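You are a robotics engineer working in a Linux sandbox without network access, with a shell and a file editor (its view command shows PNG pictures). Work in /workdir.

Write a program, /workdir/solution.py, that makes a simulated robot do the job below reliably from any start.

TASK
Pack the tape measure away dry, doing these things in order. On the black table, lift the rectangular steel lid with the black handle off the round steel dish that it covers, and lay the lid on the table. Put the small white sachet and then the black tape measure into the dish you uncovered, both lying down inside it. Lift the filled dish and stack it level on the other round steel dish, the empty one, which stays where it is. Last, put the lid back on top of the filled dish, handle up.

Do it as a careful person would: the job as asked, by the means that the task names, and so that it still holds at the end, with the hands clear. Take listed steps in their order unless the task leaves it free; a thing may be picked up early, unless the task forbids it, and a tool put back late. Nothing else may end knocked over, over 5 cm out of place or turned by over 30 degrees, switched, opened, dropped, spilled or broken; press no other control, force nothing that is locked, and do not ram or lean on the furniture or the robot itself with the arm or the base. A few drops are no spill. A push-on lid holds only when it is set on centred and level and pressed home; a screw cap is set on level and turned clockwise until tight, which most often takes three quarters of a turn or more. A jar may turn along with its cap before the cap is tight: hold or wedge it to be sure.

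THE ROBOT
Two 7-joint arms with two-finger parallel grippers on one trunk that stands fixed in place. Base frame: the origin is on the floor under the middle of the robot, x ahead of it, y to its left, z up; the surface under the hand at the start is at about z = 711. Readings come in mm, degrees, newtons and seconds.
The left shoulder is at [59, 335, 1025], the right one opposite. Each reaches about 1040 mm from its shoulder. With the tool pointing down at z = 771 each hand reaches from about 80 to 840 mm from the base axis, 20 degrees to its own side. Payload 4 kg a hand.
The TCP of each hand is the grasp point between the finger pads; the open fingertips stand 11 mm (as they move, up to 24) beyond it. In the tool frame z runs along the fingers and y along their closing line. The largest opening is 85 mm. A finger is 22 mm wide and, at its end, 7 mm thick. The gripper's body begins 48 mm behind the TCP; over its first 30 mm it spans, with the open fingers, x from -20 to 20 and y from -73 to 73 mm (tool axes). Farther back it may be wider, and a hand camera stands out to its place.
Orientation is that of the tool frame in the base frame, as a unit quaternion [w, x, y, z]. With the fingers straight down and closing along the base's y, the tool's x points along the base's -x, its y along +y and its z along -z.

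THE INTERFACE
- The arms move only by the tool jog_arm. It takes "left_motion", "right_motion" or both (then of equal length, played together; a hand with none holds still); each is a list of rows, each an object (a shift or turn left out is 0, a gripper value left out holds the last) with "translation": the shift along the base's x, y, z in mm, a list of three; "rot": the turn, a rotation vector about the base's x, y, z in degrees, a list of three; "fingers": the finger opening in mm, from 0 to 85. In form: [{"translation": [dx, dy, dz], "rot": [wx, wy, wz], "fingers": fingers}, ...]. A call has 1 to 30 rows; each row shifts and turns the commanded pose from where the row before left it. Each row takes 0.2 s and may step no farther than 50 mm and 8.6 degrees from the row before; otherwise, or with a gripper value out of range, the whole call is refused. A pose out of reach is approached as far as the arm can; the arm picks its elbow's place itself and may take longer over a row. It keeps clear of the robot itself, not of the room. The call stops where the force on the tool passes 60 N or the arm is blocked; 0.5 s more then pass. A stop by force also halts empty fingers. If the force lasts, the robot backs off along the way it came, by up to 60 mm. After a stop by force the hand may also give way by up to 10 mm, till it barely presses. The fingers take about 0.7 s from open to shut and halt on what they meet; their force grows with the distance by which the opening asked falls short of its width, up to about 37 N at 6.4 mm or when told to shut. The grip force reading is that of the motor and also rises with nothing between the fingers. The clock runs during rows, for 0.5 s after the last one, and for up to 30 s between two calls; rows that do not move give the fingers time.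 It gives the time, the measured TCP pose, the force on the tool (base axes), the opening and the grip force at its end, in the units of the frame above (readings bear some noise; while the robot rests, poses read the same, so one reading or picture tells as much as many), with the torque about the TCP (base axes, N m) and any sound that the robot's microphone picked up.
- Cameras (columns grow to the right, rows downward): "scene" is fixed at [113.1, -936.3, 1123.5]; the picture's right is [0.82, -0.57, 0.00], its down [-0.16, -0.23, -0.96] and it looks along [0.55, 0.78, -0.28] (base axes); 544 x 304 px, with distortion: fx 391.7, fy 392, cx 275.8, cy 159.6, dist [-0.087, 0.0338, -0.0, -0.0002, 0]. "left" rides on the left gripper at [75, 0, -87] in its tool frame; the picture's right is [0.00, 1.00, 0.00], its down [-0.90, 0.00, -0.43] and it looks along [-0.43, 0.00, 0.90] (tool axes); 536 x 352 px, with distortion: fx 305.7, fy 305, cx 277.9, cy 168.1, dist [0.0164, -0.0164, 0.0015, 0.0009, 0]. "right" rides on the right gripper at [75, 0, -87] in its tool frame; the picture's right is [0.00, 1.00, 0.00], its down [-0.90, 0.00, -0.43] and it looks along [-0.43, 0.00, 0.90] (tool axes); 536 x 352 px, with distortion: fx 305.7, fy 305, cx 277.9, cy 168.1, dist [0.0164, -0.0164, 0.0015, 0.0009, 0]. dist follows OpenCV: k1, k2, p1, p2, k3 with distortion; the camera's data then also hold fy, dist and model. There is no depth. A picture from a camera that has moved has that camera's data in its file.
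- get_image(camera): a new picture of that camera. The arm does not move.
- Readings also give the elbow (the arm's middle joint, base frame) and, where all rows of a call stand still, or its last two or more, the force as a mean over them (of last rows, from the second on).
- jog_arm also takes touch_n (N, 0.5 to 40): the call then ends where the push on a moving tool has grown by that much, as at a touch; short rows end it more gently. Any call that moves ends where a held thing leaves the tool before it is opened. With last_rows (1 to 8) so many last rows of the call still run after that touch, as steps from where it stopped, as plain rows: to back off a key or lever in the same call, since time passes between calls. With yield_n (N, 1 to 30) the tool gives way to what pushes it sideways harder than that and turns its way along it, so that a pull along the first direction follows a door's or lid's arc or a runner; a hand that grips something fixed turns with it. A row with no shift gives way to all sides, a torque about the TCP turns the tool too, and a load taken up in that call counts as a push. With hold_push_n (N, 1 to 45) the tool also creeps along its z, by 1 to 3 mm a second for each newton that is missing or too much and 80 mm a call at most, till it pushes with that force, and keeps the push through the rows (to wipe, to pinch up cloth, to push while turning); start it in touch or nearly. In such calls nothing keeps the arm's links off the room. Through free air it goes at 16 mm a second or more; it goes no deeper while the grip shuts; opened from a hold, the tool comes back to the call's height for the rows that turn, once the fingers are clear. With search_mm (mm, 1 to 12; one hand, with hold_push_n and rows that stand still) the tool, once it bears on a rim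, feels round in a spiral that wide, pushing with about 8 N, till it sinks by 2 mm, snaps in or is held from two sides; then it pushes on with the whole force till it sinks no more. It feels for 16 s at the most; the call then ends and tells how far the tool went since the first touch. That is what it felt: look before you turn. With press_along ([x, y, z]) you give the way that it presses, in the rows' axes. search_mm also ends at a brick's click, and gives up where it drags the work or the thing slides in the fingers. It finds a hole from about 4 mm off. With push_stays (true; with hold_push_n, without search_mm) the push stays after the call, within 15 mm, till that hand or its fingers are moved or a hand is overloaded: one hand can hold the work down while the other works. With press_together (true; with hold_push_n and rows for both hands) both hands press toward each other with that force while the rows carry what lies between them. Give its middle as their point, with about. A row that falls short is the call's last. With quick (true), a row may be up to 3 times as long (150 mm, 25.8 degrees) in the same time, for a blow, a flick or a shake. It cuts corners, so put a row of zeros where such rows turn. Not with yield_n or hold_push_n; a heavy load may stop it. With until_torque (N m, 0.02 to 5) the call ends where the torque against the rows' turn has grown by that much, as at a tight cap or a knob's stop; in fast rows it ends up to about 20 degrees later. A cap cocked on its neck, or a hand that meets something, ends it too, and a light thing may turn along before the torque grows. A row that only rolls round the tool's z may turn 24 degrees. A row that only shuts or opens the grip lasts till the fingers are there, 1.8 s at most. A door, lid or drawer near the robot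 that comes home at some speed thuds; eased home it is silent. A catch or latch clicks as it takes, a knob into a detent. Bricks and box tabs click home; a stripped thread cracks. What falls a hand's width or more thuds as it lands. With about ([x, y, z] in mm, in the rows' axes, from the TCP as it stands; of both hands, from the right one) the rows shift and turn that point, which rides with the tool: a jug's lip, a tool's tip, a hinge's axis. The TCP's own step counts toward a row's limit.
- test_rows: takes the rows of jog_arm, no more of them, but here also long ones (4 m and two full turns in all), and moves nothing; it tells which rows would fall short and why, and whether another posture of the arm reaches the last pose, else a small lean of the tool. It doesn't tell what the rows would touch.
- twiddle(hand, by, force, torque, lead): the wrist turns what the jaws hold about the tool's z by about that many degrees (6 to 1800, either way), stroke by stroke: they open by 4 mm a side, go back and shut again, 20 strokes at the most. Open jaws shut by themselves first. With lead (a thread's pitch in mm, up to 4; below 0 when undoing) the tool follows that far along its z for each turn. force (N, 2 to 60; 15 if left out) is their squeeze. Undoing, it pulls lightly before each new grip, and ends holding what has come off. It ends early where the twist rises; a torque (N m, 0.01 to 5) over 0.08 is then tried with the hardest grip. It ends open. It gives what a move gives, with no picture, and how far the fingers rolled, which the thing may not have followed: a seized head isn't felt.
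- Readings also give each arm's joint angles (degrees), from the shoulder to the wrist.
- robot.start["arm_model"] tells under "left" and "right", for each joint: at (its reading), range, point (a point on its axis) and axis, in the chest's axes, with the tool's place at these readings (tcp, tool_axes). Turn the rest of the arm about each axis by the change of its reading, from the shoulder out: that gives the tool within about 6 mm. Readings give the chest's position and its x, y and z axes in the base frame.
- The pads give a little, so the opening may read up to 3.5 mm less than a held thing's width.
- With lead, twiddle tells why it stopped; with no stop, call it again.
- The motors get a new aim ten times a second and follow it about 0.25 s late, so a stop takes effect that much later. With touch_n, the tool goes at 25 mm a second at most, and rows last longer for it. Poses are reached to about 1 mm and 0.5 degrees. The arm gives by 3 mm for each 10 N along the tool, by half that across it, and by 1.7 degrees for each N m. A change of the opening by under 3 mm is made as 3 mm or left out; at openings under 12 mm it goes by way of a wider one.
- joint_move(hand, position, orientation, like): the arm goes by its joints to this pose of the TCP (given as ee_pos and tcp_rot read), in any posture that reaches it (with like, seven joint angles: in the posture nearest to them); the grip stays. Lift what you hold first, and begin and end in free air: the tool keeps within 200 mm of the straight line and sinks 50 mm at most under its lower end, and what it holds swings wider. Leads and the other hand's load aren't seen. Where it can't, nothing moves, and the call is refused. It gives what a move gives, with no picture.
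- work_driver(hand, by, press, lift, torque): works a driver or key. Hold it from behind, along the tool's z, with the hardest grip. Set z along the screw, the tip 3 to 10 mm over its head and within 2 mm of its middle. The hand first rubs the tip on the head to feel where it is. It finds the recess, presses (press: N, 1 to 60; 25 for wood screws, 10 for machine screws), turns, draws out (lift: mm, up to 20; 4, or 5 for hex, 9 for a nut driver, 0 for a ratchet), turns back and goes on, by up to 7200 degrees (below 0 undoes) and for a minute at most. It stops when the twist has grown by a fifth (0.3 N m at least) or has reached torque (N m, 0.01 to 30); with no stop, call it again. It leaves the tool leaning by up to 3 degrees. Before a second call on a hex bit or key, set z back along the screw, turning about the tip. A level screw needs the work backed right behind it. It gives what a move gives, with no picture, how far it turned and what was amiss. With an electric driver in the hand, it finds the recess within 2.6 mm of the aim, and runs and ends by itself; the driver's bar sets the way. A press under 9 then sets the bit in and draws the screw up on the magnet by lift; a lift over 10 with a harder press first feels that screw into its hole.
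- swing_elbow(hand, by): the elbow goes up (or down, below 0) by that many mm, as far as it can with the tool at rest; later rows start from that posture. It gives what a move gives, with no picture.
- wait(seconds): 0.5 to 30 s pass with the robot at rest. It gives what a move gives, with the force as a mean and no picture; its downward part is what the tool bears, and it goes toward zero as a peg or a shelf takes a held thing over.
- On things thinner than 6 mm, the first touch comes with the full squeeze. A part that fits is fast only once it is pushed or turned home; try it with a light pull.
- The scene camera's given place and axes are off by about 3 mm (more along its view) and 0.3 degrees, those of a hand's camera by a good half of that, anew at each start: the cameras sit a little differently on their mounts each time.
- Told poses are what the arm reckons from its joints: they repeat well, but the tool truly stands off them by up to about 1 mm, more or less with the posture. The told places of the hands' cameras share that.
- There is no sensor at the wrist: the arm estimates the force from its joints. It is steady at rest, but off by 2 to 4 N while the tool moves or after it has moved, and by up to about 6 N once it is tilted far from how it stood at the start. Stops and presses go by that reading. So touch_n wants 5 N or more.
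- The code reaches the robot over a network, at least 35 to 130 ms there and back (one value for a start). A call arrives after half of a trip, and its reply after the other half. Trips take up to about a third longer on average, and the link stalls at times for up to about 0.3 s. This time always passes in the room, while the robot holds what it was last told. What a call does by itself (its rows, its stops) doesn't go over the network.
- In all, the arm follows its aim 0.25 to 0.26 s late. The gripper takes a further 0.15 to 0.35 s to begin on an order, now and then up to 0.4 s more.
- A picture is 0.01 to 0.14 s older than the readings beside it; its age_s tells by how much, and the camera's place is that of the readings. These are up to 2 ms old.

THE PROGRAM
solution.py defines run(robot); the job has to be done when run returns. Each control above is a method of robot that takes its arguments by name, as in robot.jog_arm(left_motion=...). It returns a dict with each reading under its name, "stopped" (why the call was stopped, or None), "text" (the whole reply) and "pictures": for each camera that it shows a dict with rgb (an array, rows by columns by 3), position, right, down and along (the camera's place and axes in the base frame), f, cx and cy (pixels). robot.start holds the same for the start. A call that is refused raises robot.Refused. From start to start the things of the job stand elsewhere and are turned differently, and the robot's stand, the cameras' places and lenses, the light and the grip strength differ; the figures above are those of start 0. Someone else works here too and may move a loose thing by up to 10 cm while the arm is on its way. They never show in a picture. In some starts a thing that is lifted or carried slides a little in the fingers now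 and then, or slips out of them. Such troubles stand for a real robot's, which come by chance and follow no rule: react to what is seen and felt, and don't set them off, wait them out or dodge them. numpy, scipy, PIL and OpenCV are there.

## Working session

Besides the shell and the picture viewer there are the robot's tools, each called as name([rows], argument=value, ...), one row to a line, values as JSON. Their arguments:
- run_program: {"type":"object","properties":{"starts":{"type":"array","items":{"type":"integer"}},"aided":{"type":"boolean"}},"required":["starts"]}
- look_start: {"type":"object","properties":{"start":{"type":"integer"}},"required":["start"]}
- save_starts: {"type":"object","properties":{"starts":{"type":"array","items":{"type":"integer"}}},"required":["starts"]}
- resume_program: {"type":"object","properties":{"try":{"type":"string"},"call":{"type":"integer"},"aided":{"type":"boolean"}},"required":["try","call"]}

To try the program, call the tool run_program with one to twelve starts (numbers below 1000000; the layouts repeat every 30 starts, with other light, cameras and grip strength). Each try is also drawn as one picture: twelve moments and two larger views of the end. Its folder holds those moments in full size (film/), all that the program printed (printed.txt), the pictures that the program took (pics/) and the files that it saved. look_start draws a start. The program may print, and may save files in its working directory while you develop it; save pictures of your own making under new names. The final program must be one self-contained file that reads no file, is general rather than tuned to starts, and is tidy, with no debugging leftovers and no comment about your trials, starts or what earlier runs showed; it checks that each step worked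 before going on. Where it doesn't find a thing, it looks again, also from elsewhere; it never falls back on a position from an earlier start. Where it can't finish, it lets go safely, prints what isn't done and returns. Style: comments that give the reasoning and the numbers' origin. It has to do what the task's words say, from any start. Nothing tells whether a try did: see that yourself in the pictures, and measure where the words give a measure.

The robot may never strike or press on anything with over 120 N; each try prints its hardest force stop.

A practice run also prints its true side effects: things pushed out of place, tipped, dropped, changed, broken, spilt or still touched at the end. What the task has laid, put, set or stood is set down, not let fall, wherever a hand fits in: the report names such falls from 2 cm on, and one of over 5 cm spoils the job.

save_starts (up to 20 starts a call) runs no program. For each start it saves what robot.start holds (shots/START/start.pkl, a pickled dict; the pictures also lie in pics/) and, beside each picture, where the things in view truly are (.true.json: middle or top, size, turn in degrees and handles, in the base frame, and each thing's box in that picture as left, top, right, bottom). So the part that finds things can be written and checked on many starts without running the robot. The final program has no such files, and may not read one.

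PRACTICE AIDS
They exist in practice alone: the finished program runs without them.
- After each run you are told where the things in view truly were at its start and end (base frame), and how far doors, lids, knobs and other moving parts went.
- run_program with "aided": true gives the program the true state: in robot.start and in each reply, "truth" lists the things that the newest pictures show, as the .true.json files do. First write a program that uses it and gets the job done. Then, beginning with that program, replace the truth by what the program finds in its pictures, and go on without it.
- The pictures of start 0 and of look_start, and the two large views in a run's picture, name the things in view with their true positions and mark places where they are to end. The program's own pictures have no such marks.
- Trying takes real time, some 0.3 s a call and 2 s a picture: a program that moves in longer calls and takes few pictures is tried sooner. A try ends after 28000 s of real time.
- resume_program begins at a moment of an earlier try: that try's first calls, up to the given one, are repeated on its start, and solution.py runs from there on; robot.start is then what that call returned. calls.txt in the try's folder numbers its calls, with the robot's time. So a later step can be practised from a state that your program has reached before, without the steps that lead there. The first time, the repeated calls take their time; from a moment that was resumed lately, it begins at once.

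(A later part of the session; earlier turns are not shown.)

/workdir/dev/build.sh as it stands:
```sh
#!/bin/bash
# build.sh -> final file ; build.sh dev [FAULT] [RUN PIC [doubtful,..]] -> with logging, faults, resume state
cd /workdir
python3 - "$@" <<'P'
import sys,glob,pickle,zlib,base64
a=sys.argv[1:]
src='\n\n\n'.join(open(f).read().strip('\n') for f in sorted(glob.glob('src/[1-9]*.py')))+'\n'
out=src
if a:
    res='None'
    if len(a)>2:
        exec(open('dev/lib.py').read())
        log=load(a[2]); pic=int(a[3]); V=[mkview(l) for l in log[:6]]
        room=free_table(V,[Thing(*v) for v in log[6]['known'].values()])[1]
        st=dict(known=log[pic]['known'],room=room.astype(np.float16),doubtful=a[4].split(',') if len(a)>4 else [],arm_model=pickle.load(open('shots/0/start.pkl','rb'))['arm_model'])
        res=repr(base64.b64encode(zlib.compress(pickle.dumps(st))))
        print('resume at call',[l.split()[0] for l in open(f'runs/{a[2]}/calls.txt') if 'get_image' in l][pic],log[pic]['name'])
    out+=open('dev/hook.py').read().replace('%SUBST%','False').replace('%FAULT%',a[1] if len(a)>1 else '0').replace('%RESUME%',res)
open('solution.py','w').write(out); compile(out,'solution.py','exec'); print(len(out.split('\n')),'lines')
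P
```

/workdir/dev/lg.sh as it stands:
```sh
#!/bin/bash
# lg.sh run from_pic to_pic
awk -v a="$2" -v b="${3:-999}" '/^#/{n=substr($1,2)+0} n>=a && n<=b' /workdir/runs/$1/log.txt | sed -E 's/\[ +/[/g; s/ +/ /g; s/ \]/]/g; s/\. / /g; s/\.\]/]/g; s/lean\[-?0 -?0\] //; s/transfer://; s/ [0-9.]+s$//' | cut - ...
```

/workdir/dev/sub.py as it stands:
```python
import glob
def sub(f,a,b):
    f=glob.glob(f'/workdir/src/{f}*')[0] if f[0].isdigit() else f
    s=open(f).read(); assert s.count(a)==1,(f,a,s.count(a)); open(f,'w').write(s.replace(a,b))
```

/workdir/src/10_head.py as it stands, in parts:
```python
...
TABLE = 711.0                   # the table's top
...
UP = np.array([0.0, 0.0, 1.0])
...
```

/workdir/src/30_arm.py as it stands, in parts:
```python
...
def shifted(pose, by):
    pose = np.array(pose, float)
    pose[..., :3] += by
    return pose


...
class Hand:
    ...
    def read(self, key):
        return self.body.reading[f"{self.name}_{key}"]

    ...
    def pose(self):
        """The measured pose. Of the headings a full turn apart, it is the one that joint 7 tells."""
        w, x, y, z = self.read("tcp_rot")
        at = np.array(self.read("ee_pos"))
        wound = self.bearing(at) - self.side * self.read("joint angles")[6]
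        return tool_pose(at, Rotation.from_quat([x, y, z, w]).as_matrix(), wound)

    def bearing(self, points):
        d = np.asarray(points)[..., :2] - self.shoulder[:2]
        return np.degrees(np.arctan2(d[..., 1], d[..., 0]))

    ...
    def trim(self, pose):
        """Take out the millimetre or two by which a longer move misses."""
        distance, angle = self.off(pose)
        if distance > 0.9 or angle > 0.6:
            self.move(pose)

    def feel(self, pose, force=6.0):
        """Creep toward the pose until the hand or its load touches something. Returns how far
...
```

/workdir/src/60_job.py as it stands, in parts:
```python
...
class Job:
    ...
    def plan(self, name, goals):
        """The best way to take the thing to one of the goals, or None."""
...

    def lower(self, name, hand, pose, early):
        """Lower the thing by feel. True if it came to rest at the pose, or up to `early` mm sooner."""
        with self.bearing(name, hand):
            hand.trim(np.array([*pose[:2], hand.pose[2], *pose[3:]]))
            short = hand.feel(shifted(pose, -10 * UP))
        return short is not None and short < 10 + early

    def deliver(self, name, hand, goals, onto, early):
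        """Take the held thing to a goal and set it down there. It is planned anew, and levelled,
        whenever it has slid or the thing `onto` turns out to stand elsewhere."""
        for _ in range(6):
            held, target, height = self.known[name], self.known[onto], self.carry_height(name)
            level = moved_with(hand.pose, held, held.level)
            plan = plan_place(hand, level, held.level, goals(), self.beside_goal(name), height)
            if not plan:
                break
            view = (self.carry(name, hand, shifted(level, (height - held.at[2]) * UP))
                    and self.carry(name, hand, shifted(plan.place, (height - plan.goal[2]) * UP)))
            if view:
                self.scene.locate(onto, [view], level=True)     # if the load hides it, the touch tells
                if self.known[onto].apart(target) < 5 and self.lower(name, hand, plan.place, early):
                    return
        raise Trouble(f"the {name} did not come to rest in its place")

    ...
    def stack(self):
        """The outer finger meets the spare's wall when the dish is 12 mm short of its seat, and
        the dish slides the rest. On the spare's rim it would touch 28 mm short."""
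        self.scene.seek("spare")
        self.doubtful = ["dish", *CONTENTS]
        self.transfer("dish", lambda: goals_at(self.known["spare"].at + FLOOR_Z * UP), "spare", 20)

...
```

View /workdir/dev/v.png

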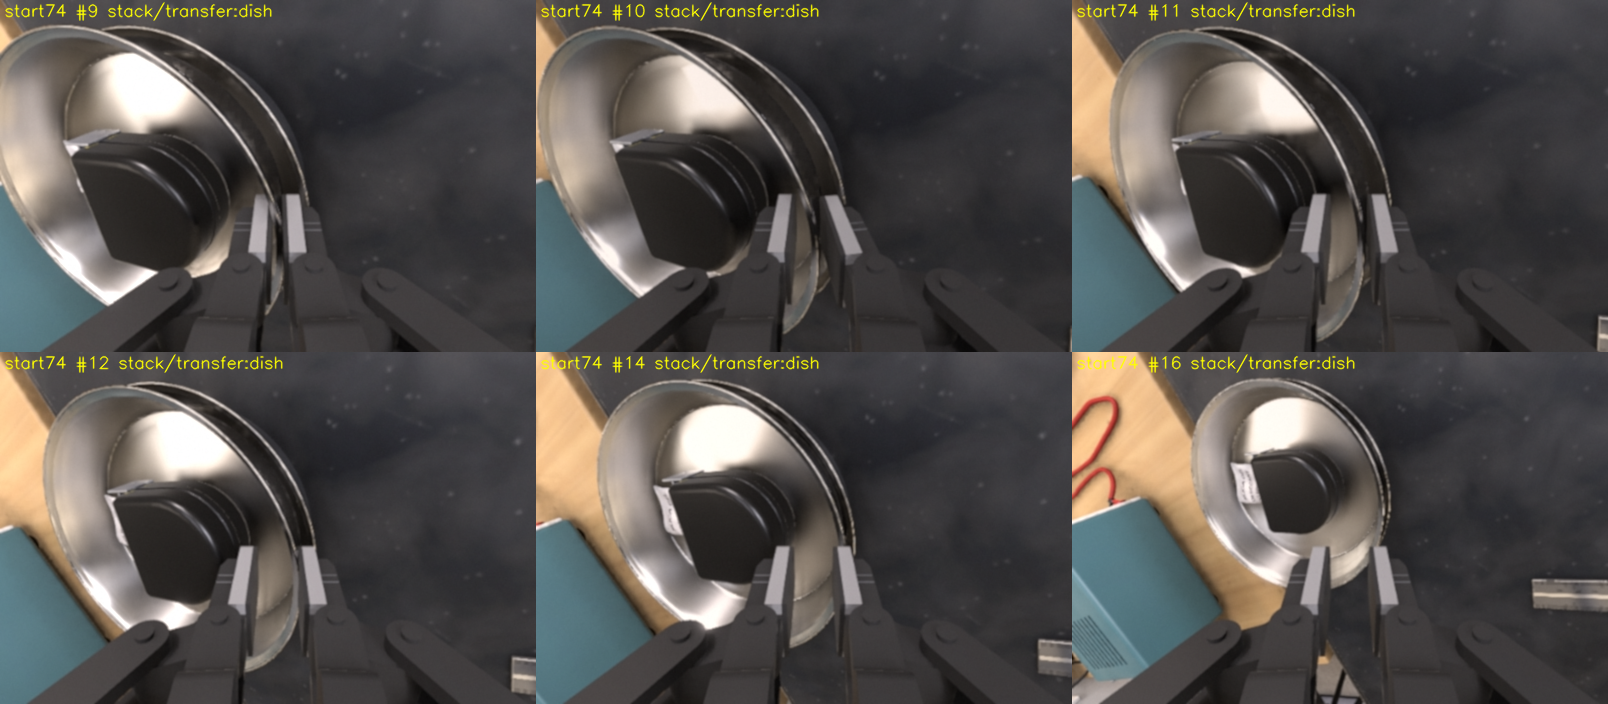

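```bash
cd /workdir && cat > /tmp/e3.py <<'P'
exec(open('dev/sub.py').read())
sub('60','''    def lower(self, name, hand, pose, early):
        """Lower the thing by feel. True if it came to rest at the pose, or up to `early` mm sooner."""
        with self.bearing(name, hand):
            hand.trim(np.array([*pose[:2], hand.pose[2], *pose[3:]]))
            short = hand.feel(shifted(pose, -10 * UP))
        return short is not None and short < 10 + early
''','''    def lower(self, name, hand, plan, early):
        """Lower the thing by feel. True if it came to rest at its goal, or up to `early` mm sooner.
        A dish going into the spare is let slide the last 12 mm: any deeper, and the outer finger
        would wedge between the two walls and drag the spare along."""
        nesting = name == "dish" and plan.goal[2] > TABLE + 5
        depth = -12 if nesting else 10
        with self.bearing(name, hand):
            hand.trim(np.array([*plan.place[:2], hand.pose[2], *plan.place[3:]]))
            short = hand.feel(shifted(plan.place, -depth * UP))
        return nesting if short is None else short < depth + early
''')
sub('60','self.lower(name, hand, plan.place, early)','self.lower(name, hand, plan, early)')
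sub('60','''        """The outer finger meets the spare's wall when the dish is 12 mm short of its seat, and
        the dish slides the rest. On the spare's rim it would touch 28 mm short."""
''','''        """A dish that misses the spare's opening touches its rim, 28 mm short of the seat."""
''')
P
python3 /tmp/e3.py && dev/build.sh dev 0 018_start88 30 dish,tape
```

```text
resume at call 142 review/seek:dish/look_near
1791 lines
```

resume_program(try="018_start88", call=142, aided=true)

```text
start 88: the program ran to its end; ended at 400 s after 147 calls; force stops 0; side effects: none; picture: runs/020_start88/film.png
truly, at the start (base frame, mm): parts bath lid middle [536.0, 63.0, 772.0], turned 90.0 degrees; black card table top [616.0, -66.0, 711.0], turned 90.0 degrees; desiccant sachet middle [968.0, 103.0, 713.0], turned -84.0 degrees; steel parts dish middle [536.0, 63.0, 732.0], turned 90.0 degrees; tape measure middle [449.0, -65.0, 728.0], turned 23.0 degrees; steel parts dish middle [746.0, 217.0, 732.0], turned -178.0 degrees; tape lock slide middle [456.0, -92.0, 725.0], slid to 0.0 (shut 0.0, open 6.0); tape hook middle [472.0, -82.0, 725.0], slid to -0.0 (shut 0.0, open 210.0); mobile phone middle [631.0, -121.0, 716.0], turned 57.0 degrees; yellow square head middle [338.0, -190.0, 721.0], slid to -0.0 (shut -20.0, open 301.0); short bush bracket middle [327.0, -419.0, 780.0], turned to 0.0 degrees (shut 0.0, open 45.0); combination square middle [331.0, -40.0, 717.0], turned 76.0 degrees; sway bar middle [768.0, -490.0, 757.0], turned 99.0 degrees; test supply middle [513.0, 540.0, 763.0], turned 90.0 degrees; loom connector middle [828.0, -320.0, 802.0], turned to -1.1 degrees (shut -15.0, open 60.0)
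truly, at the end (base frame, mm): parts bath lid middle [746.0, 217.0, 790.0], turned 29.0 degrees; black card table top [616.0, -66.0, 711.0], turned 90.0 degrees; steel parts dish middle [746.0, 217.0, 746.0], turned 82.0 degrees; steel parts dish middle [746.0, 217.0, 732.0], turned -178.0 degrees; short bush bracket middle [327.0, -419.0, 780.0], turned to 0.0 degrees (shut 0.0, open 45.0); blue bleed nipple cap middle [577.0, -470.0, 788.0], turned 99.0 degrees; test supply middle [513.0, 540.0, 763.0], turned 90.0 degrees; test supply plug middle [367.0, 670.0, 811.0], turned 90.0 degrees; far sway bar arm middle [234.0, -544.0, 753.0], turned to -0.0 degrees (shut 0.0, open 25.0); yellow square head middle [338.0, -190.0, 721.0], slid to -0.0 (shut -20.0, open 301.0); test supply power key middle [595.0, 576.0, 738.0], slid to -0.0 (shut 0.0, open 2.0); sway bar middle [768.0, -490.0, 757.0], turned 99.0 degrees
truly, parts that move: tape lock slide slides from 0 (shut) to 6 (open) mm: 0 at the start, 0 to 1 on the way, 1 at the end; tape hook slides from 0 (shut) to 210 (open) mm: -0 at the start, -0 to 0.4 on the way, -0 at the end; yellow square head slides from -20 (shut) to 301 (open) mm: -0 at the start, -0 to -0 on the way, -0 at the end; short bush bracket turns from 0 (shut) to 45 (open) degrees: 0 at the start, 0 to 0 on the way, 0 at the end; loom connector turns from -15 (shut) to 60 (open) degrees: -1.1 at the start, -1.1 to -1.1 on the way, -1.1 at the end; far sway bar arm turns from 0 (shut) to 25 (open) degrees: -0 at the start, -0 to -0 on the way, -0 at the end; test supply power key slides from 0 (shut) to 2 (open) mm: -0 at the start, -0 to -0 on the way, -0 at the end; caliper slider slides from 0 (shut) to 150 (open) mm: 55 at the start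, 55 to 55 on the way, 55 at the end
The tape measure is packed away.
bad 0 notfound 4 slid 0 pics 35
```

```bash
cd /workdir && dev/lg.sh 020_start88 6 34 | grep -vE 'look_round' | cut -c1-150 | head -40; dev/build.sh dev 2
```

```text
 loc tape [6, 7, 8] NOTFOUND [475.9 -15.1 770.6] y63 lean[0.1 -0] s0.85 err[5.9 25.9 48.1] dyaw93 ttilt90 BAD moved0
 tumbled standing 2 [469.3 -38.1 711] y330 s0.63 err[-0.7 2.9 -11.5] dyaw-0 ttilt90 
 feel() -> None at [467.6 -41.2 745.3] F[-2.3 -1.1 2.9] w78.0
 grip 0 -> 56.4 g26
 feel(12.0,) -> 9.1 at [472 -108.1 745.8] F[-1.4 1 3.1] w56.4
#9 t288 review/seek:dish/look_near l [564 116 859 -120 25 0] w85.2
 loc dish ok [535.6 63.9 711] y0 s0.89 err[-0.4 -0.1 0] dyaw0 ttilt0 moved1
#10 t290 review/seek:tape/look_near l [500 -60 858 -120 25 -0] w85.2
 loc tape ok [467.1 -107 711] y421 s0.83 err[-1.9 2 -0.5] dyaw1 ttilt0 moved6
#11 t293 pack/review/seek:tape/look_near l [498 -55 858 -120 25 -0] w85.2
 loc tape ok [467.5 -106.7 711] y420 s0.84 err[-1.5 2.3 -0.5] dyaw0 ttilt0 moved0
 plan tape l c3.9 pick[466 -108 745 -30 -0 14] place[517 51 759 30 -0 14] goal[516 52 725 120 1]
#12 t303 pack/tape/reach_for l [457 -125 818 -30 -0 14] w78.5
 loc tape ok [466.3 -107.2 711] y422 s0.87 err[-2.7 1.8 -0.5] dyaw2 ttilt0 moved1
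 feel() -> None at [465.4 -108.2 745.2] F[-1.4 -2.9 -0.6] w78.5
#13 t308 pack/tape/pick l [465 -108 745 -28 -0 14] w78.5
 near tape s0.80 err[-2.7 1.8 -0.5] dyaw2 ttilt0
 grip 0 -> 58.0 g26
#14 t312 pack/tape/deliver/carry l [466 -109 806 -28 -0 14] w58.0
 held tilt0 s0.82/t2 s0.82/t2 err[-4.7 -0.4 -0.3] dyaw2 ttilt0 g25
#15 t314 pack/tape/deliver/carry l [516 52 806 30 -0 14] w58.0
 held tilt0 s0.82/t1 s0.82/t2 err[-1.3 -4 -0.2] dyaw2 ttilt0 g25
 loc dish ok [535.6 64 711] y0 s0.76 err[-0.4 -0 0] dyaw0 ttilt0 moved0
 feel() -> 10.2 at [516.5 51.5 759.8] F[-1.3 -1.1 2.4] w58.0
#16 t325 review/seek:dish/look_near l [506 46 867 30 15 0] w85.2
 loc dish ok [535.2 63.7 711] y0 s0.89 err[-0.8 0.7 0] dyaw0 ttilt0 moved0
 loc tape ok [514.9 55.3 725] y479 s0.94 err[-3.1 -0.7 -0.5] dyaw1 ttilt0 moved3
#17 t329 stack/seek:spare/look_near l [691 189 859 30 25 0] w85.2
 loc spare ok [744.7 217.5 711] y0 s0.90 err[-1.3 0.5 0] dyaw0 ttilt0 moved3
 plan dish l c4.5 pick[523 -8 751 -10 -0 22] place[720 150 765 -20 -0 22] goal[745 218 725 350 0]
#18 t333 stack/dish/reach_for l [517 -35 821 -10 -0 22] w20.4
 loc dish ok [534.8 62.5 711] y0 s0.88 err[-1.2 -0.5 0] dyaw0 ttilt0 moved1
 feel() -> None at [522.4 -8.3 751.9] F[-2 -2.6 2.4] w20.4
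#19 t338 stack/dish/pick l [522 -8 752 -10 -0 22] w20.4
 near dish s0.78 err[-1.2 -0.5 0] dyaw0 ttilt0
 grip 0 -> 2.9 g21
#20 t341 stack/dish/deliver/carry l [522 -9 812 -10 -0 22] w2.9
 held tilt0 s0.66/t1 s0.66/t1 err[1.3 -1 -0.6] dyaw0 ttilt1 g22
#21 t343 stack/dish/deliver/carry l [556 18 811 -12 -0 22] w2.9
 held tilt0 s0.67/t2 s0.66/t2 err[1.5 -1 -1.6] dyaw-0 ttilt2 g21
1791 lines
```

run_program(starts=[121,122,124,125,126,128,131,133], aided=true)

```text
start 121: the program ran to its end; ended at 652 s after 452 calls; force stops 0; side effects: none; picture: runs/021_start121/film.png
truly, at the start (base frame, mm): parts bath lid middle [536.0, 63.0, 772.0], turned 90.0 degrees; black card table top [616.0, -66.0, 711.0], turned 90.0 degrees; desiccant sachet middle [844.0, 206.0, 713.0], turned -13.0 degrees; steel parts dish middle [536.0, 63.0, 732.0], turned 90.0 degrees; tape measure middle [487.0, -159.0, 728.0], turned 117.0 degrees; steel parts dish middle [638.0, 280.0, 732.0], turned 24.0 degrees; tape lock slide middle [513.0, -149.0, 725.0], slid to 0.0 (shut 0.0, open 6.0); tape hook middle [502.0, -135.0, 725.0], slid to -0.0 (shut 0.0, open 210.0); mobile phone middle [631.0, -121.0, 716.0], turned 57.0 degrees; yellow square head middle [338.0, -190.0, 721.0], slid to 0.0 (shut -20.0, open 301.0); combination square middle [331.0, -40.0, 717.0], turned 76.0 degrees; sway bar middle [768.0, -490.0, 757.0], turned 99.0 degrees; short bush bracket middle [327.0, -419.0, 780.0], turned to 0.0 degrees (shut 0.0, open 45.0); test supply middle [513.0, 540.0, 763.0], turned 90.0 degrees; loom connector middle [828.0, -320.0, 802.0], turned to -1.1 degrees (shut -15.0, open 60.0)
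truly, at the end (base frame, mm): parts bath lid middle [642.0, 292.0, 790.0], turned 120.0 degrees; black card table top [616.0, -66.0, 711.0], turned 90.0 degrees; steel parts dish middle [644.0, 295.0, 746.0], turned 114.0 degrees; steel parts dish middle [644.0, 295.0, 732.0], turned 21.0 degrees; short bush bracket middle [327.0, -419.0, 780.0], turned to 0.0 degrees (shut 0.0, open 45.0); blue bleed nipple cap middle [577.0, -470.0, 788.0], turned 99.0 degrees; test supply middle [513.0, 540.0, 763.0], turned 90.0 degrees; test supply plug middle [367.0, 670.0, 811.0], turned 90.0 degrees; far sway bar arm middle [234.0, -544.0, 753.0], turned to -0.0 degrees (shut 0.0, open 25.0); yellow square head middle [338.0, -190.0, 721.0], slid to 0.0 (shut -20.0, open 301.0); sway bar middle [768.0, -490.0, 757.0], turned 99.0 degrees
truly, parts that move: tape lock slide slides from 0 (shut) to 6 (open) mm: 0 at the start, 0 to 0.1 on the way, 0 at the end; tape hook slides from 0 (shut) to 210 (open) mm: -0 at the start, -0 to -0 on the way, -0 at the end; yellow square head slides from -20 (shut) to 301 (open) mm: 0 at the start, 0 to 0 on the way, 0 at the end; short bush bracket turns from 0 (shut) to 45 (open) degrees: 0 at the start, 0 to 0 on the way, 0 at the end; loom connector turns from -15 (shut) to 60 (open) degrees: -1.1 at the start, -1.1 to -1.1 on the way, -1.1 at the end; far sway bar arm turns from 0 (shut) to 25 (open) degrees: -0 at the start, -0 to -0 on the way, -0 at the end; square lock nut turns from 0 (shut) to 180 (open) degrees: 180 at the start, 180 to 180 on the way, 180 at the end; phone power key slides from 0 (shut) to 1 (open) mm: -0 at the start, -0 to -0 on the way, -0 at the end
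faults {'pack:tape': 0.73, 'stack:dish': 0.4}
Trouble: the tape slipped out of the fingers.
Trouble: neither hand reaches there.
Trouble: a finger met something on the way to the tape.
Trouble: neither hand reaches there.
Trouble: neither hand reaches there.
Trouble: the dish slipped out of the fingers.
The tape measure is packed away.
bad 1 notfound 19 slid 0 pics 102

start 122: the program ran to its end; ended at 868 s after 628 calls; force stops 0; side effects: none; picture: runs/021_start122/film.png
truly, at the start (base frame, mm): parts bath lid middle [536.0, 63.0, 772.0], turned 90.0 degrees; black card table top [616.0, -66.0, 711.0], turned 90.0 degrees; desiccant sachet middle [759.0, 11.0, 713.0], turned 169.0 degrees; steel parts dish middle [536.0, 63.0, 732.0], turned 90.0 degrees; tape measure middle [469.0, -102.0, 728.0], turned -138.0 degrees; steel parts dish middle [860.0, 174.0, 732.0], turned -101.0 degrees; tape hook middle [442.0, -94.0, 725.0], slid to -0.0 (shut 0.0, open 210.0); tape lock slide middle [453.0, -79.0, 725.0], slid to 0.0 (shut 0.0, open 6.0); mobile phone middle [631.0, -121.0, 716.0], turned 57.0 degrees; yellow square head middle [338.0, -190.0, 721.0], slid to -0.0 (shut -20.0, open 301.0); combination square middle [331.0, -40.0, 717.0], turned 76.0 degrees; sway bar middle [768.0, -490.0, 757.0], turned 99.0 degrees; loom connector middle [828.0, -320.0, 802.0], turned to -1.1 degrees (shut -15.0, open 60.0); short bush bracket middle [327.0, -419.0, 780.0], turned to 0.0 degrees (shut 0.0, open 45.0); test supply middle [513.0, 540.0, 763.0], turned 90.0 degrees
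truly, at the end (base frame, mm): parts bath lid middle [643.0, 241.0, 730.0], turned 165.0 degrees; black card table top [616.0, -66.0, 711.0], turned 90.0 degrees; desiccant sachet middle [889.0, 168.0, 746.0], turned -138.0 degrees; steel parts dish middle [860.0, 169.0, 750.0], turned 134.0 degrees; tape measure middle [845.0, 200.0, 757.0], turned 48.0 degrees; steel parts dish middle [858.0, 173.0, 732.0], turned -100.0 degrees; short bush bracket middle [327.0, -419.0, 780.0], turned to 0.0 degrees (shut 0.0, open 45.0); blue bleed nipple cap middle [577.0, -470.0, 788.0], turned 99.0 degrees; test supply middle [513.0, 540.0, 763.0], turned 90.0 degrees; test supply plug middle [367.0, 670.0, 811.0], turned 90.0 degrees; far sway bar arm middle [234.0, -544.0, 753.0], turned to -0.0 degrees (shut 0.0, open 25.0); yellow square head middle [338.0, -190.0, 721.0], slid to -0.0 (shut -20.0, open 301.0); sway bar middle [768.0, -490.0, 757.0], turned 99.0 degrees
truly, parts that move: tape hook slides from 0 (shut) to 210 (open) mm: -0 at the start, -0 to -0 on the way, -0 at the end; tape lock slide slides from 0 (shut) to 6 (open) mm: 0 at the start, 0 to 0 on the way, 0 at the end; yellow square head slides from -20 (shut) to 301 (open) mm: -0 at the start, -0 to -0 on the way, -0 at the end; loom connector turns from -15 (shut) to 60 (open) degrees: -1.1 at the start, -1.1 to -1.1 on the way, -1.1 at the end; short bush bracket turns from 0 (shut) to 45 (open) degrees: 0 at the start, 0 to 0 on the way, 0 at the end; far sway bar arm turns from 0 (shut) to 25 (open) degrees: -0 at the start, -0 to -0 on the way, -0 at the end; square lock nut turns from 0 (shut) to 180 (open) degrees: 180 at the start, 180 to 180 on the way, 180 at the end; phone power key slides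 from 0 (shut) to 1 (open) mm: -0 at the start, -0 to -0 on the way, -0 at the end
faults {'stack:dish': 0.52, 'pack:tape': 0.84}
Trouble: the tape slipped out of the fingers.
Trouble: the dish slipped out of the fingers.
Trouble: the spare is not to be seen.
Trouble: the spare is not to be seen.
Trouble: the spare is not to be seen.
Trouble: the spare is not to be seen.
Trouble: the spare is not to be seen.
Trouble: the spare is not to be seen.
Not done: stacking the dish on the other one; putting the lid back on.
bad 8 notfound 36 slid 0 pics 144

start 124: the program ran to its end; ended at 813 s after 567 calls; force stops 0; side effects: none; picture: runs/021_start124/film.png
truly, at the start (base frame, mm): parts bath lid middle [586.0, 63.0, 772.0], turned 90.0 degrees; black card table top [666.0, -66.0, 711.0], turned 90.0 degrees; desiccant sachet middle [912.0, -19.0, 713.0], turned 39.0 degrees; steel parts dish middle [586.0, 63.0, 732.0], turned 90.0 degrees; tape measure middle [495.0, -71.0, 728.0], turned 134.0 degrees; steel parts dish middle [772.0, 164.0, 732.0], turned 60.0 degrees; yellow square head middle [388.0, -190.0, 721.0], slid to -0.0 (shut -20.0, open 301.0); tape hook middle [502.0, -44.0, 725.0], slid to -0.0 (shut 0.0, open 210.0); short bush bracket middle [377.0, -419.0, 780.0], turned to 0.0 degrees (shut 0.0, open 45.0); test supply middle [563.0, 540.0, 763.0], turned 90.0 degrees; mobile phone middle [681.0, -121.0, 716.0], turned 57.0 degrees; combination square middle [381.0, -40.0, 717.0], turned 76.0 degrees; sway bar middle [818.0, -490.0, 757.0], turned 99.0 degrees; red test probe middle [800.0, 497.0, 722.0], turned -90.0 degrees; test supply plug middle [417.0, 670.0, 811.0], turned 90.0 degrees; loom connector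 middle [878.0, -320.0, 802.0], turned to -1.1 degrees (shut -15.0, open 60.0)
truly, at the end (base frame, mm): parts bath lid middle [552.0, 272.0, 730.0], turned -180.0 degrees; black card table top [666.0, -66.0, 711.0], turned 90.0 degrees; desiccant sachet middle [741.0, 183.0, 747.0], turned 14.0 degrees; steel parts dish middle [768.0, 164.0, 750.0], turned 90.0 degrees; tape measure middle [794.0, 181.0, 759.0], turned -45.0 degrees; steel parts dish middle [772.0, 164.0, 732.0], turned 60.0 degrees; short bush bracket middle [377.0, -419.0, 780.0], turned to 0.0 degrees (shut 0.0, open 45.0); blue bleed nipple cap middle [627.0, -470.0, 788.0], turned 99.0 degrees; test supply middle [563.0, 540.0, 763.0], turned 90.0 degrees; far sway bar arm middle [284.0, -544.0, 753.0], turned to -0.0 degrees (shut 0.0, open 25.0); test supply plug middle [417.0, 670.0, 811.0], turned 90.0 degrees; yellow square head middle [388.0, -190.0, 721.0], slid to -0.0 (shut -20.0, open 301.0); test supply power key middle [645.0, 576.0, 738.0], slid to -0.0 (shut 0.0, open 2.0); sway bar middle [818.0, -490.0, 757.0], turned 99.0 degrees
truly, parts that move: yellow square head slides from -20 (shut) to 301 (open) mm: -0 at the start, -0 to -0 on the way, -0 at the end; tape hook slides from 0 (shut) to 210 (open) mm: -0 at the start, -0 to -0 on the way, -0 at the end; short bush bracket turns from 0 (shut) to 45 (open) degrees: 0 at the start, 0 to 0 on the way, 0 at the end; loom connector turns from -15 (shut) to 60 (open) degrees: -1.1 at the start, -1.1 to -1.1 on the way, -1.1 at the end; far sway bar arm turns from 0 (shut) to 25 (open) degrees: -0 at the start, -0 to -0 on the way, -0 at the end; square lock nut turns from 0 (shut) to 180 (open) degrees: 180 at the start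, 180 to 180 on the way, 180 at the end; tape lock slide slides from 0 (shut) to 6 (open) mm: 0 at the start, 0 to 0 on the way, 0 at the end; phone volume key slides from 0 (shut) to 1 (open) mm: -0 at the start, -0 to -0 on the way, -0 at the end
faults {'stack:dish': 0.11, 'pack:tape': 0.82}
Trouble: the tape slipped out of the fingers.
Trouble: the dish slipped out of the fingers.
Trouble: the spare is not to be seen.
Trouble: the spare is not to be seen.
Trouble: the spare is not to be seen.
Trouble: the spare is not to be seen.
Trouble: the spare is not to be seen.
Trouble: the spare is not to be seen.
Not done: stacking the dish on the other one; putting the lid back on.
bad 2 notfound 26 slid 0 pics 131

start 125: the program ran to its end; ended at 370 s after 270 calls; force stops 0; side effects: none; picture: runs/021_start125/film.png
truly, at the start (base frame, mm): parts bath lid middle [586.0, 114.0, 772.0], turned 90.0 degrees; black card table top [666.0, -16.0, 711.0], turned 90.0 degrees; desiccant sachet middle [811.0, 92.0, 713.0], turned 44.0 degrees; steel parts dish middle [586.0, 114.0, 732.0], turned 90.0 degrees; tape measure middle [482.0, -36.0, 728.0], turned -93.0 degrees; steel parts dish middle [946.0, 238.0, 732.0], turned -80.0 degrees; tape hook middle [457.0, -49.0, 725.0], slid to -0.0 (shut 0.0, open 210.0); square lock nut middle [379.0, -128.0, 724.0], turned to 180.0 degrees (shut 0.0, open 180.0); tape lock slide middle [454.0, -31.0, 725.0], slid to 0.0 (shut 0.0, open 6.0); yellow square head middle [388.0, -140.0, 721.0], slid to -0.0 (shut -20.0, open 301.0); combination square middle [381.0, 10.0, 717.0], turned 76.0 degrees; short bush bracket middle [377.0, -369.0, 780.0], turned to 0.0 degrees (shut 0.0, open 45.0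); test supply middle [563.0, 590.0, 763.0], turned 90.0 degrees; mobile phone middle [682.0, -71.0, 716.0], turned 57.0 degrees
truly, at the end (base frame, mm): parts bath lid middle [947.0, 239.0, 790.0], turned 170.0 degrees; black card table top [666.0, -16.0, 711.0], turned 90.0 degrees; steel parts dish middle [946.0, 238.0, 746.0], turned 114.0 degrees; tape measure middle [933.0, 256.0, 756.0], turned 26.0 degrees; steel parts dish middle [946.0, 239.0, 732.0], turned -80.0 degrees; short bush bracket middle [377.0, -369.0, 780.0], turned to 0.0 degrees (shut 0.0, open 45.0); blue bleed nipple cap middle [627.0, -420.0, 788.0], turned 99.0 degrees; far sway bar arm middle [284.0, -493.0, 753.0], turned to -0.0 degrees (shut 0.0, open 25.0); test supply middle [563.0, 590.0, 763.0], turned 90.0 degrees; test supply plug middle [417.0, 720.0, 811.0], turned 90.0 degrees; yellow square head middle [388.0, -140.0, 721.0], slid to -0.0 (shut -20.0, open 301.0); test supply cord middle [447.0, 693.0, 731.0]; test supply power key middle [645.0, 626.0, 738.0], slid to -0.0 (shut 0.0, open 2.0); sway bar middle [819.0, -440.0, 757.0], turned 99.0 degrees
truly, parts that move: tape hook slides from 0 (shut) to 210 (open) mm: -0 at the start, -0 to -0 on the way, -0 at the end; square lock nut turns from 0 (shut) to 180 (open) degrees: 180 at the start, 180 to 180 on the way, 180 at the end; tape lock slide slides from 0 (shut) to 6 (open) mm: 0 at the start, 0 to 0 on the way, 0 at the end; yellow square head slides from -20 (shut) to 301 (open) mm: -0 at the start, -0 to -0 on the way, -0 at the end; short bush bracket turns from 0 (shut) to 45 (open) degrees: 0 at the start, 0 to 0 on the way, 0 at the end; far sway bar arm turns from 0 (shut) to 25 (open) degrees: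 -0 at the start, -0 to -0 on the way, -0 at the end; phone power key slides from 0 (shut) to 1 (open) mm: -0 at the start, -0 to -0 on the way, -0 at the end; test supply power key slides from 0 (shut) to 2 (open) mm: -0 at the start, -0 to -0 on the way, -0 at the end
faults {'stack:dish': 0.4, 'pack:tape': 0.18}
Trouble: the sachet is no longer under the hand.
Trouble: the tape slipped out of the fingers.
Trouble: the dish slipped out of the fingers.
The tape measure is packed away.
bad 1 notfound 3 slid 0 pics 62

start 126: the program ran to its end; ended at 380 s after 242 calls; force stops 0; side effects: none; picture: runs/021_start126/film.png
truly, at the start (base frame, mm): parts bath lid middle [586.0, 64.0, 772.0], turned 90.0 degrees; black card table top [666.0, -66.0, 711.0], turned 90.0 degrees; desiccant sachet middle [898.0, 115.0, 713.0], turned 130.0 degrees; steel parts dish middle [586.0, 64.0, 732.0], turned 90.0 degrees; tape measure middle [507.0, -135.0, 728.0], turned 118.0 degrees; steel parts dish middle [535.0, 276.0, 732.0], turned 65.0 degrees; tape hook middle [522.0, -111.0, 725.0], slid to -0.0 (shut 0.0, open 210.0); yellow square head middle [388.0, -190.0, 721.0], slid to 0.0 (shut -20.0, open 301.0); square lock nut middle [379.0, -178.0, 724.0], turned to 180.0 degrees (shut 0.0, open 180.0); mobile phone middle [682.0, -121.0, 716.0], turned 57.0 degrees; combination square middle [381.0, -40.0, 717.0], turned 76.0 degrees; test supply middle [563.0, 540.0, 763.0], turned 90.0 degrees; short bush bracket middle [377.0, -419.0, 780.0], turned to 0.0 degrees (shut 0.0, open 45.0); blue bleed nipple cap middle [627.0, -470.0, 788.0], turned 99.0 degrees; sway bar middle [819.0, -490.0, 757.0], turned 99.0 degrees; loom connector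 middle [878.0, -320.0, 802.0], turned to -1.1 degrees (shut -15.0, open 60.0)
truly, at the end (base frame, mm): parts bath lid middle [535.0, 277.0, 793.0], turned 90.0 degrees; black card table top [666.0, -66.0, 711.0], turned 90.0 degrees; steel parts dish middle [535.0, 276.0, 746.0], turned 93.0 degrees; tape measure middle [517.0, 279.0, 758.0], turned 92.0 degrees; steel parts dish middle [535.0, 276.0, 732.0], turned 65.0 degrees; short bush bracket middle [377.0, -419.0, 780.0], turned to 0.0 degrees (shut 0.0, open 45.0); blue bleed nipple cap middle [627.0, -470.0, 788.0], turned 99.0 degrees; test supply middle [563.0, 540.0, 763.0], turned 90.0 degrees; far sway bar arm middle [284.0, -543.0, 753.0], turned to -0.0 degrees (shut 0.0, open 25.0); test supply plug middle [417.0, 670.0, 811.0], turned 90.0 degrees; yellow square head middle [388.0, -190.0, 721.0], slid to 0.0 (shut -20.0, open 301.0); square lock nut middle [379.0, -178.0, 724.0], turned to 180.0 degrees (shut 0.0, open 180.0); test supply cord middle [447.0, 643.0, 731.0]; sway bar middle [819.0, -490.0, 757.0], turned 99.0 degrees
truly, parts that move: tape hook slides from 0 (shut) to 210 (open) mm: -0 at the start, -0 to -0 on the way, -0 at the end; yellow square head slides from -20 (shut) to 301 (open) mm: 0 at the start, 0 to 0 on the way, 0 at the end; square lock nut turns from 0 (shut) to 180 (open) degrees: 180 at the start, 180 to 180 on the way, 180 at the end; short bush bracket turns from 0 (shut) to 45 (open) degrees: 0 at the start, 0 to 0 on the way, 0 at the end; loom connector turns from -15 (shut) to 60 (open) degrees: -1.1 at the start, -1.1 to -1.1 on the way, -1.1 at the end; far sway bar arm turns from 0 (shut) to 25 (open) degrees: -0 at the start, -0 to -0 on the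 way, -0 at the end; tape lock slide slides from 0 (shut) to 6 (open) mm: 0 at the start, 0 to 0 on the way, 0 at the end; phone volume key slides from 0 (shut) to 1 (open) mm: -0 at the start, -0 to -0 on the way, -0 at the end
faults {'uncover:lid': 0.81, 'pack:tape': 0.91}
Trouble: the lid slipped out of the fingers.
Trouble: the lid slipped out of the fingers.
Trouble: the tape slipped out of the fingers.
The tape measure is packed away.
bad 0 notfound 3 slid 0 pics 57

start 128: the program ran to its end; ended at 333 s after 225 calls; force stops 0; side effects: none; picture: runs/021_start128/film.png
truly, at the start (base frame, mm): parts bath lid middle [636.0, 113.0, 772.0], turned 90.0 degrees; black card table top [716.0, -16.0, 711.0], turned 90.0 degrees; desiccant sachet middle [943.0, 71.0, 713.0], turned 56.0 degrees; steel parts dish middle [636.0, 113.0, 732.0], turned 90.0 degrees; tape measure middle [593.0, -35.0, 728.0], turned -81.0 degrees; steel parts dish middle [884.0, 275.0, 732.0], turned 59.0 degrees; tape hook middle [572.0, -53.0, 725.0], slid to -0.0 (shut 0.0, open 210.0); tape lock slide middle [565.0, -36.0, 725.0], slid to 0.0 (shut 0.0, open 6.0); square lock nut middle [429.0, -129.0, 724.0], turned to 180.0 degrees (shut 0.0, open 180.0); yellow square head middle [438.0, -140.0, 721.0], slid to 0.0 (shut -20.0, open 301.0); combination square middle [431.0, 10.0, 717.0], turned 76.0 degrees; mobile phone middle [731.0, -71.0, 716.0], turned 57.0 degrees; short bush bracket middle [427.0, -369.0, 780.0], turned to 0.0 degrees (shut 0.0, open 45.0); test supply middle [613.0, 590.0, 763.0], turned 90.0 degrees; blue bleed nipple cap middle [677.0, -420.0, 788.0], turned 99.0 degrees; sway bar middle [868.0, -440.0, 757.0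], turned 99.0 degrees
truly, at the end (base frame, mm): parts bath lid middle [886.0, 274.0, 790.0], turned -129.0 degrees; black card table top [716.0, -16.0, 711.0], turned 90.0 degrees; steel parts dish middle [884.0, 275.0, 746.0], turned 100.0 degrees; steel parts dish middle [884.0, 275.0, 732.0], turned 59.0 degrees; short bush bracket middle [427.0, -369.0, 780.0], turned to 0.0 degrees (shut 0.0, open 45.0); far sway bar arm middle [334.0, -494.0, 753.0], turned to -0.0 degrees (shut 0.0, open 25.0); blue bleed nipple cap middle [677.0, -420.0, 788.0], turned 99.0 degrees; test supply middle [613.0, 590.0, 763.0], turned 90.0 degrees; test supply plug middle [467.0, 720.0, 811.0], turned 90.0 degrees; yellow square head middle [438.0, -140.0, 721.0], slid to 0.0 (shut -20.0, open 301.0); square lock nut middle [429.0, -129.0, 724.0], turned to 180.0 degrees (shut 0.0, open 180.0)
truly, parts that move: tape hook slides from 0 (shut) to 210 (open) mm: -0 at the start, -0 to -0 on the way, -0 at the end; tape lock slide slides from 0 (shut) to 6 (open) mm: 0 at the start, 0 to 0 on the way, 0 at the end; square lock nut turns from 0 (shut) to 180 (open) degrees: 180 at the start, 180 to 180 on the way, 180 at the end; yellow square head slides from -20 (shut) to 301 (open) mm: 0 at the start, 0 to 0 on the way, 0 at the end; short bush bracket turns from 0 (shut) to 45 (open) degrees: 0 at the start, 0 to 0 on the way, 0 at the end; far sway bar arm turns from 0 (shut) to 25 (open) degrees: -0 at the start, -0 to -0 on the way, -0 at the end; phone volume key slides from 0 (shut) to 1 (open) mm: -0 at the start, -0 to -0 on the way, -0 at the end; loom connector turns from -15 (shut) to 60 (open) degrees: -1.1 at the start, -1.1 to -1.1 on the way, -1.1 at the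 end
faults {'uncover:lid': 0.63, 'stack:dish': 0.43}
Trouble: the lid slipped out of the fingers.
Trouble: the dish slipped out of the fingers.
The tape measure is packed away.
bad 0 notfound 2 slid 0 pics 54

start 131: the program ran to its end; ended at 313 s after 229 calls; force stops 0; side effects: none; picture: runs/021_start131/film.png
truly, at the start (base frame, mm): parts bath lid middle [764.0, 87.0, 772.0], turned -90.0 degrees; black card table top [684.0, 217.0, 711.0], turned -90.0 degrees; desiccant sachet middle [323.0, 173.0, 713.0], turned 141.0 degrees; steel parts dish middle [764.0, 87.0, 732.0], turned -90.0 degrees; tape measure middle [856.0, 265.0, 728.0], turned -88.0 degrees; steel parts dish middle [559.0, -148.0, 732.0], turned -8.0 degrees; loom connector middle [472.0, 470.0, 802.0], turned to -1.1 degrees (shut -15.0, open 60.0); loom tail middle [427.0, 523.0, 800.0], turned to 0.0 degrees (shut -50.0, open 50.0); sway bar middle [532.0, 640.0, 757.0], turned -81.0 degrees; phone volume key middle [651.0, 316.0, 717.0], slid to -0.0 (shut 0.0, open 1.0); phone power key middle [624.0, 275.0, 717.0], slid to -0.0 (shut 0.0, open 1.0); mobile phone middle [669.0, 271.0, 716.0], turned -123.0 degrees; caliper slider middle [397.0, 297.0, 719.0], slid to 55.0 (shut 0.0, open 150.0); long bush bracket middle [318.0, 465.0, 768.0], turned to -0.0 degrees (shut 0.0, open 60.0); red test probe middle [550.0, -347.0, 722.0], turned 90.0 degrees; dial caliper middle [379.0, 305.0, 714.0], turned -170.0 degrees
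truly, at the end (base frame, mm): parts bath lid middle [559.0, -149.0, 790.0], turned -80.0 degrees; black card table top [684.0, 217.0, 711.0], turned -90.0 degrees; steel parts dish middle [559.0, -148.0, 746.0], turned -89.0 degrees; tape measure middle [577.0, -138.0, 756.0], turned -59.0 degrees; steel parts dish middle [559.0, -148.0, 732.0], turned -8.0 degrees; loom connector middle [472.0, 470.0, 802.0], turned to -1.1 degrees (shut -15.0, open 60.0); loom tail middle [427.0, 523.0, 800.0], turned to 0.0 degrees (shut -50.0, open 50.0); long bush bracket middle [318.0, 465.0, 768.0], turned to -0.0 degrees (shut 0.0, open 60.0); caliper slider middle [397.0, 297.0, 719.0], slid to 55.0 (shut 0.0, open 150.0); dial caliper middle [379.0, 305.0, 714.0], turned -170.0 degrees; red test probe middle [550.0, -347.0, 722.0], turned 90.0 degrees; sway bar middle [532.0, 640.0, 757.0], turned -81.0 degrees; two-core probe lead middle [618.0, -507.0, 714.0]; test supply power key middle [705.0, -426.0, 738.0], slid to -0.0 (shut 0.0, open 2.0); mobile phone middle [669.0, 271.0, 716.0], turned -123.0 degrees; blue bleed nipple cap middle [723.0, 620.0, 788.0], turned -81.0 degrees
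truly, parts that move: loom connector turns from -15 (shut) to 60 (open) degrees: -1.1 at the start, -1.1 to -1.1 on the way, -1.1 at the end; loom tail turns from -50 (shut) to 50 (open) degrees: 0 at the start, 0 to 0 on the way, 0 at the end; phone volume key slides from 0 (shut) to 1 (open) mm: -0 at the start, -0 to -0 on the way, -0 at the end; phone power key slides from 0 (shut) to 1 (open) mm: -0 at the start, -0 to -0 on the way, -0 at the end; caliper slider slides from 0 (shut) to 150 (open) mm: 55 at the start, 55 to 55 on the way, 55 at the end; long bush bracket turns from 0 (shut) to 60 (open) degrees: -0 at the start, -0 to -0 on the way, -0 at the end; test supply power key slides from 0 (shut) to 2 (open) mm: -0 at the start, -0 to -0 on the way, -0 at the end; caliper lock screw turns from 0 (shut) to 120 (open) degrees: 0 at the start, 0 to 0 on the way, 0 at the end
faults {'uncover:lid': 0.08, 'cover:lid': 0.94}
Trouble: the lid slipped out of the fingers.
Trouble: the lid slipped out of the fingers.
The tape measure is packed away.
bad 0 notfound 3 slid 0 pics 52

start 133: the program ran to its end; ended at 341 s after 251 calls; force stops 0; side effects: none; picture: runs/021_start133/film.png
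truly, at the start (base frame, mm): parts bath lid middle [814.0, 37.0, 772.0], turned -90.0 degrees; black card table top [734.0, 167.0, 711.0], turned -90.0 degrees; desiccant sachet middle [435.0, 7.0, 713.0], turned 113.0 degrees; steel parts dish middle [814.0, 37.0, 732.0], turned -90.0 degrees; tape measure middle [857.0, 235.0, 728.0], turned -168.0 degrees; steel parts dish middle [611.0, -64.0, 732.0], turned -75.0 degrees; loom connector middle [522.0, 420.0, 802.0], turned to -1.1 degrees (shut -15.0, open 60.0); caliper slider middle [447.0, 247.0, 719.0], slid to 55.0 (shut 0.0, open 150.0); caliper lock screw middle [437.0, 225.0, 716.0], turned to 0.0 degrees (shut 0.0, open 120.0); loom tail middle [477.0, 473.0, 800.0], turned to 0.0 degrees (shut -50.0, open 50.0); dial caliper middle [429.0, 255.0, 714.0], turned -170.0 degrees; caliper thumb wheel middle [417.0, 255.0, 715.0], turned to 573.0 degrees (shut -20.0, open 1600.0); long bush bracket middle [368.0, 415.0, 768.0], turned to -0.0 degrees (shut 0.0, open 60.0); red test probe middle [600.0, -397.0, 722.0], turned 90.0 degrees; phone power key middle [674.0, 225.0, 717.0], slid to -0.0 (shut 0.0, open 1.0); phone volume key middle [701.0, 266.0, 717.0], slid to -0.0 (shut 0.0, open 1.0)
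truly, at the end (base frame, mm): parts bath lid middle [611.0, -59.0, 790.0], turned -90.0 degrees; black card table top [734.0, 167.0, 711.0], turned -90.0 degrees; steel parts dish middle [611.0, -65.0, 746.0], turned -79.0 degrees; tape measure middle [628.0, -76.0, 756.0], turned -137.0 degrees; steel parts dish middle [611.0, -64.0, 732.0], turned -75.0 degrees; loom tail middle [477.0, 473.0, 800.0], turned to 0.0 degrees (shut -50.0, open 50.0); loom connector middle [522.0, 420.0, 802.0], turned to -1.1 degrees (shut -15.0, open 60.0); long bush bracket middle [368.0, 415.0, 768.0], turned to -0.0 degrees (shut 0.0, open 60.0); caliper slider middle [447.0, 247.0, 719.0], slid to 55.0 (shut 0.0, open 150.0); dial caliper middle [429.0, 255.0, 714.0], turned -170.0 degrees; sway bar middle [582.0, 590.0, 757.0], turned -81.0 degrees; red test probe middle [600.0, -397.0, 722.0], turned 90.0 degrees; two-core probe lead middle [668.0, -557.0, 714.0]; blue bleed nipple cap middle [773.0, 570.0, 788.0], turned -81.0 degrees
truly, parts that move: loom connector turns from -15 (shut) to 60 (open) degrees: -1.1 at the start, -1.1 to -1.1 on the way, -1.1 at the end; caliper slider slides from 0 (shut) to 150 (open) mm: 55 at the start, 55 to 55 on the way, 55 at the end; caliper lock screw turns from 0 (shut) to 120 (open) degrees: 0 at the start, 0 to 0 on the way, 0 at the end; loom tail turns from -50 (shut) to 50 (open) degrees: 0 at the start, 0 to 0 on the way, 0 at the end; caliper thumb wheel turns from -20 (shut) to 1600 (open) degrees: 573 at the start, 573 to 573 on the way, 573 at the end; long bush bracket turns from 0 (shut) to 60 (open) degrees: -0 at the start, -0 to -0 on the way, -0 at the end; phone power key slides from 0 (shut) to 1 (open) mm: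 -0 at the start, -0 to -0 on the way, -0 at the end; phone volume key slides from 0 (shut) to 1 (open) mm: -0 at the start, -0 to -0 on the way, -0 at the end
faults {'pack:tape': 0.35}
Trouble: the sachet slipped out of the fingers.
Trouble: the tape slipped out of the fingers.
The tape measure is packed away.
bad 1 notfound 2 slid 0 pics 57
```

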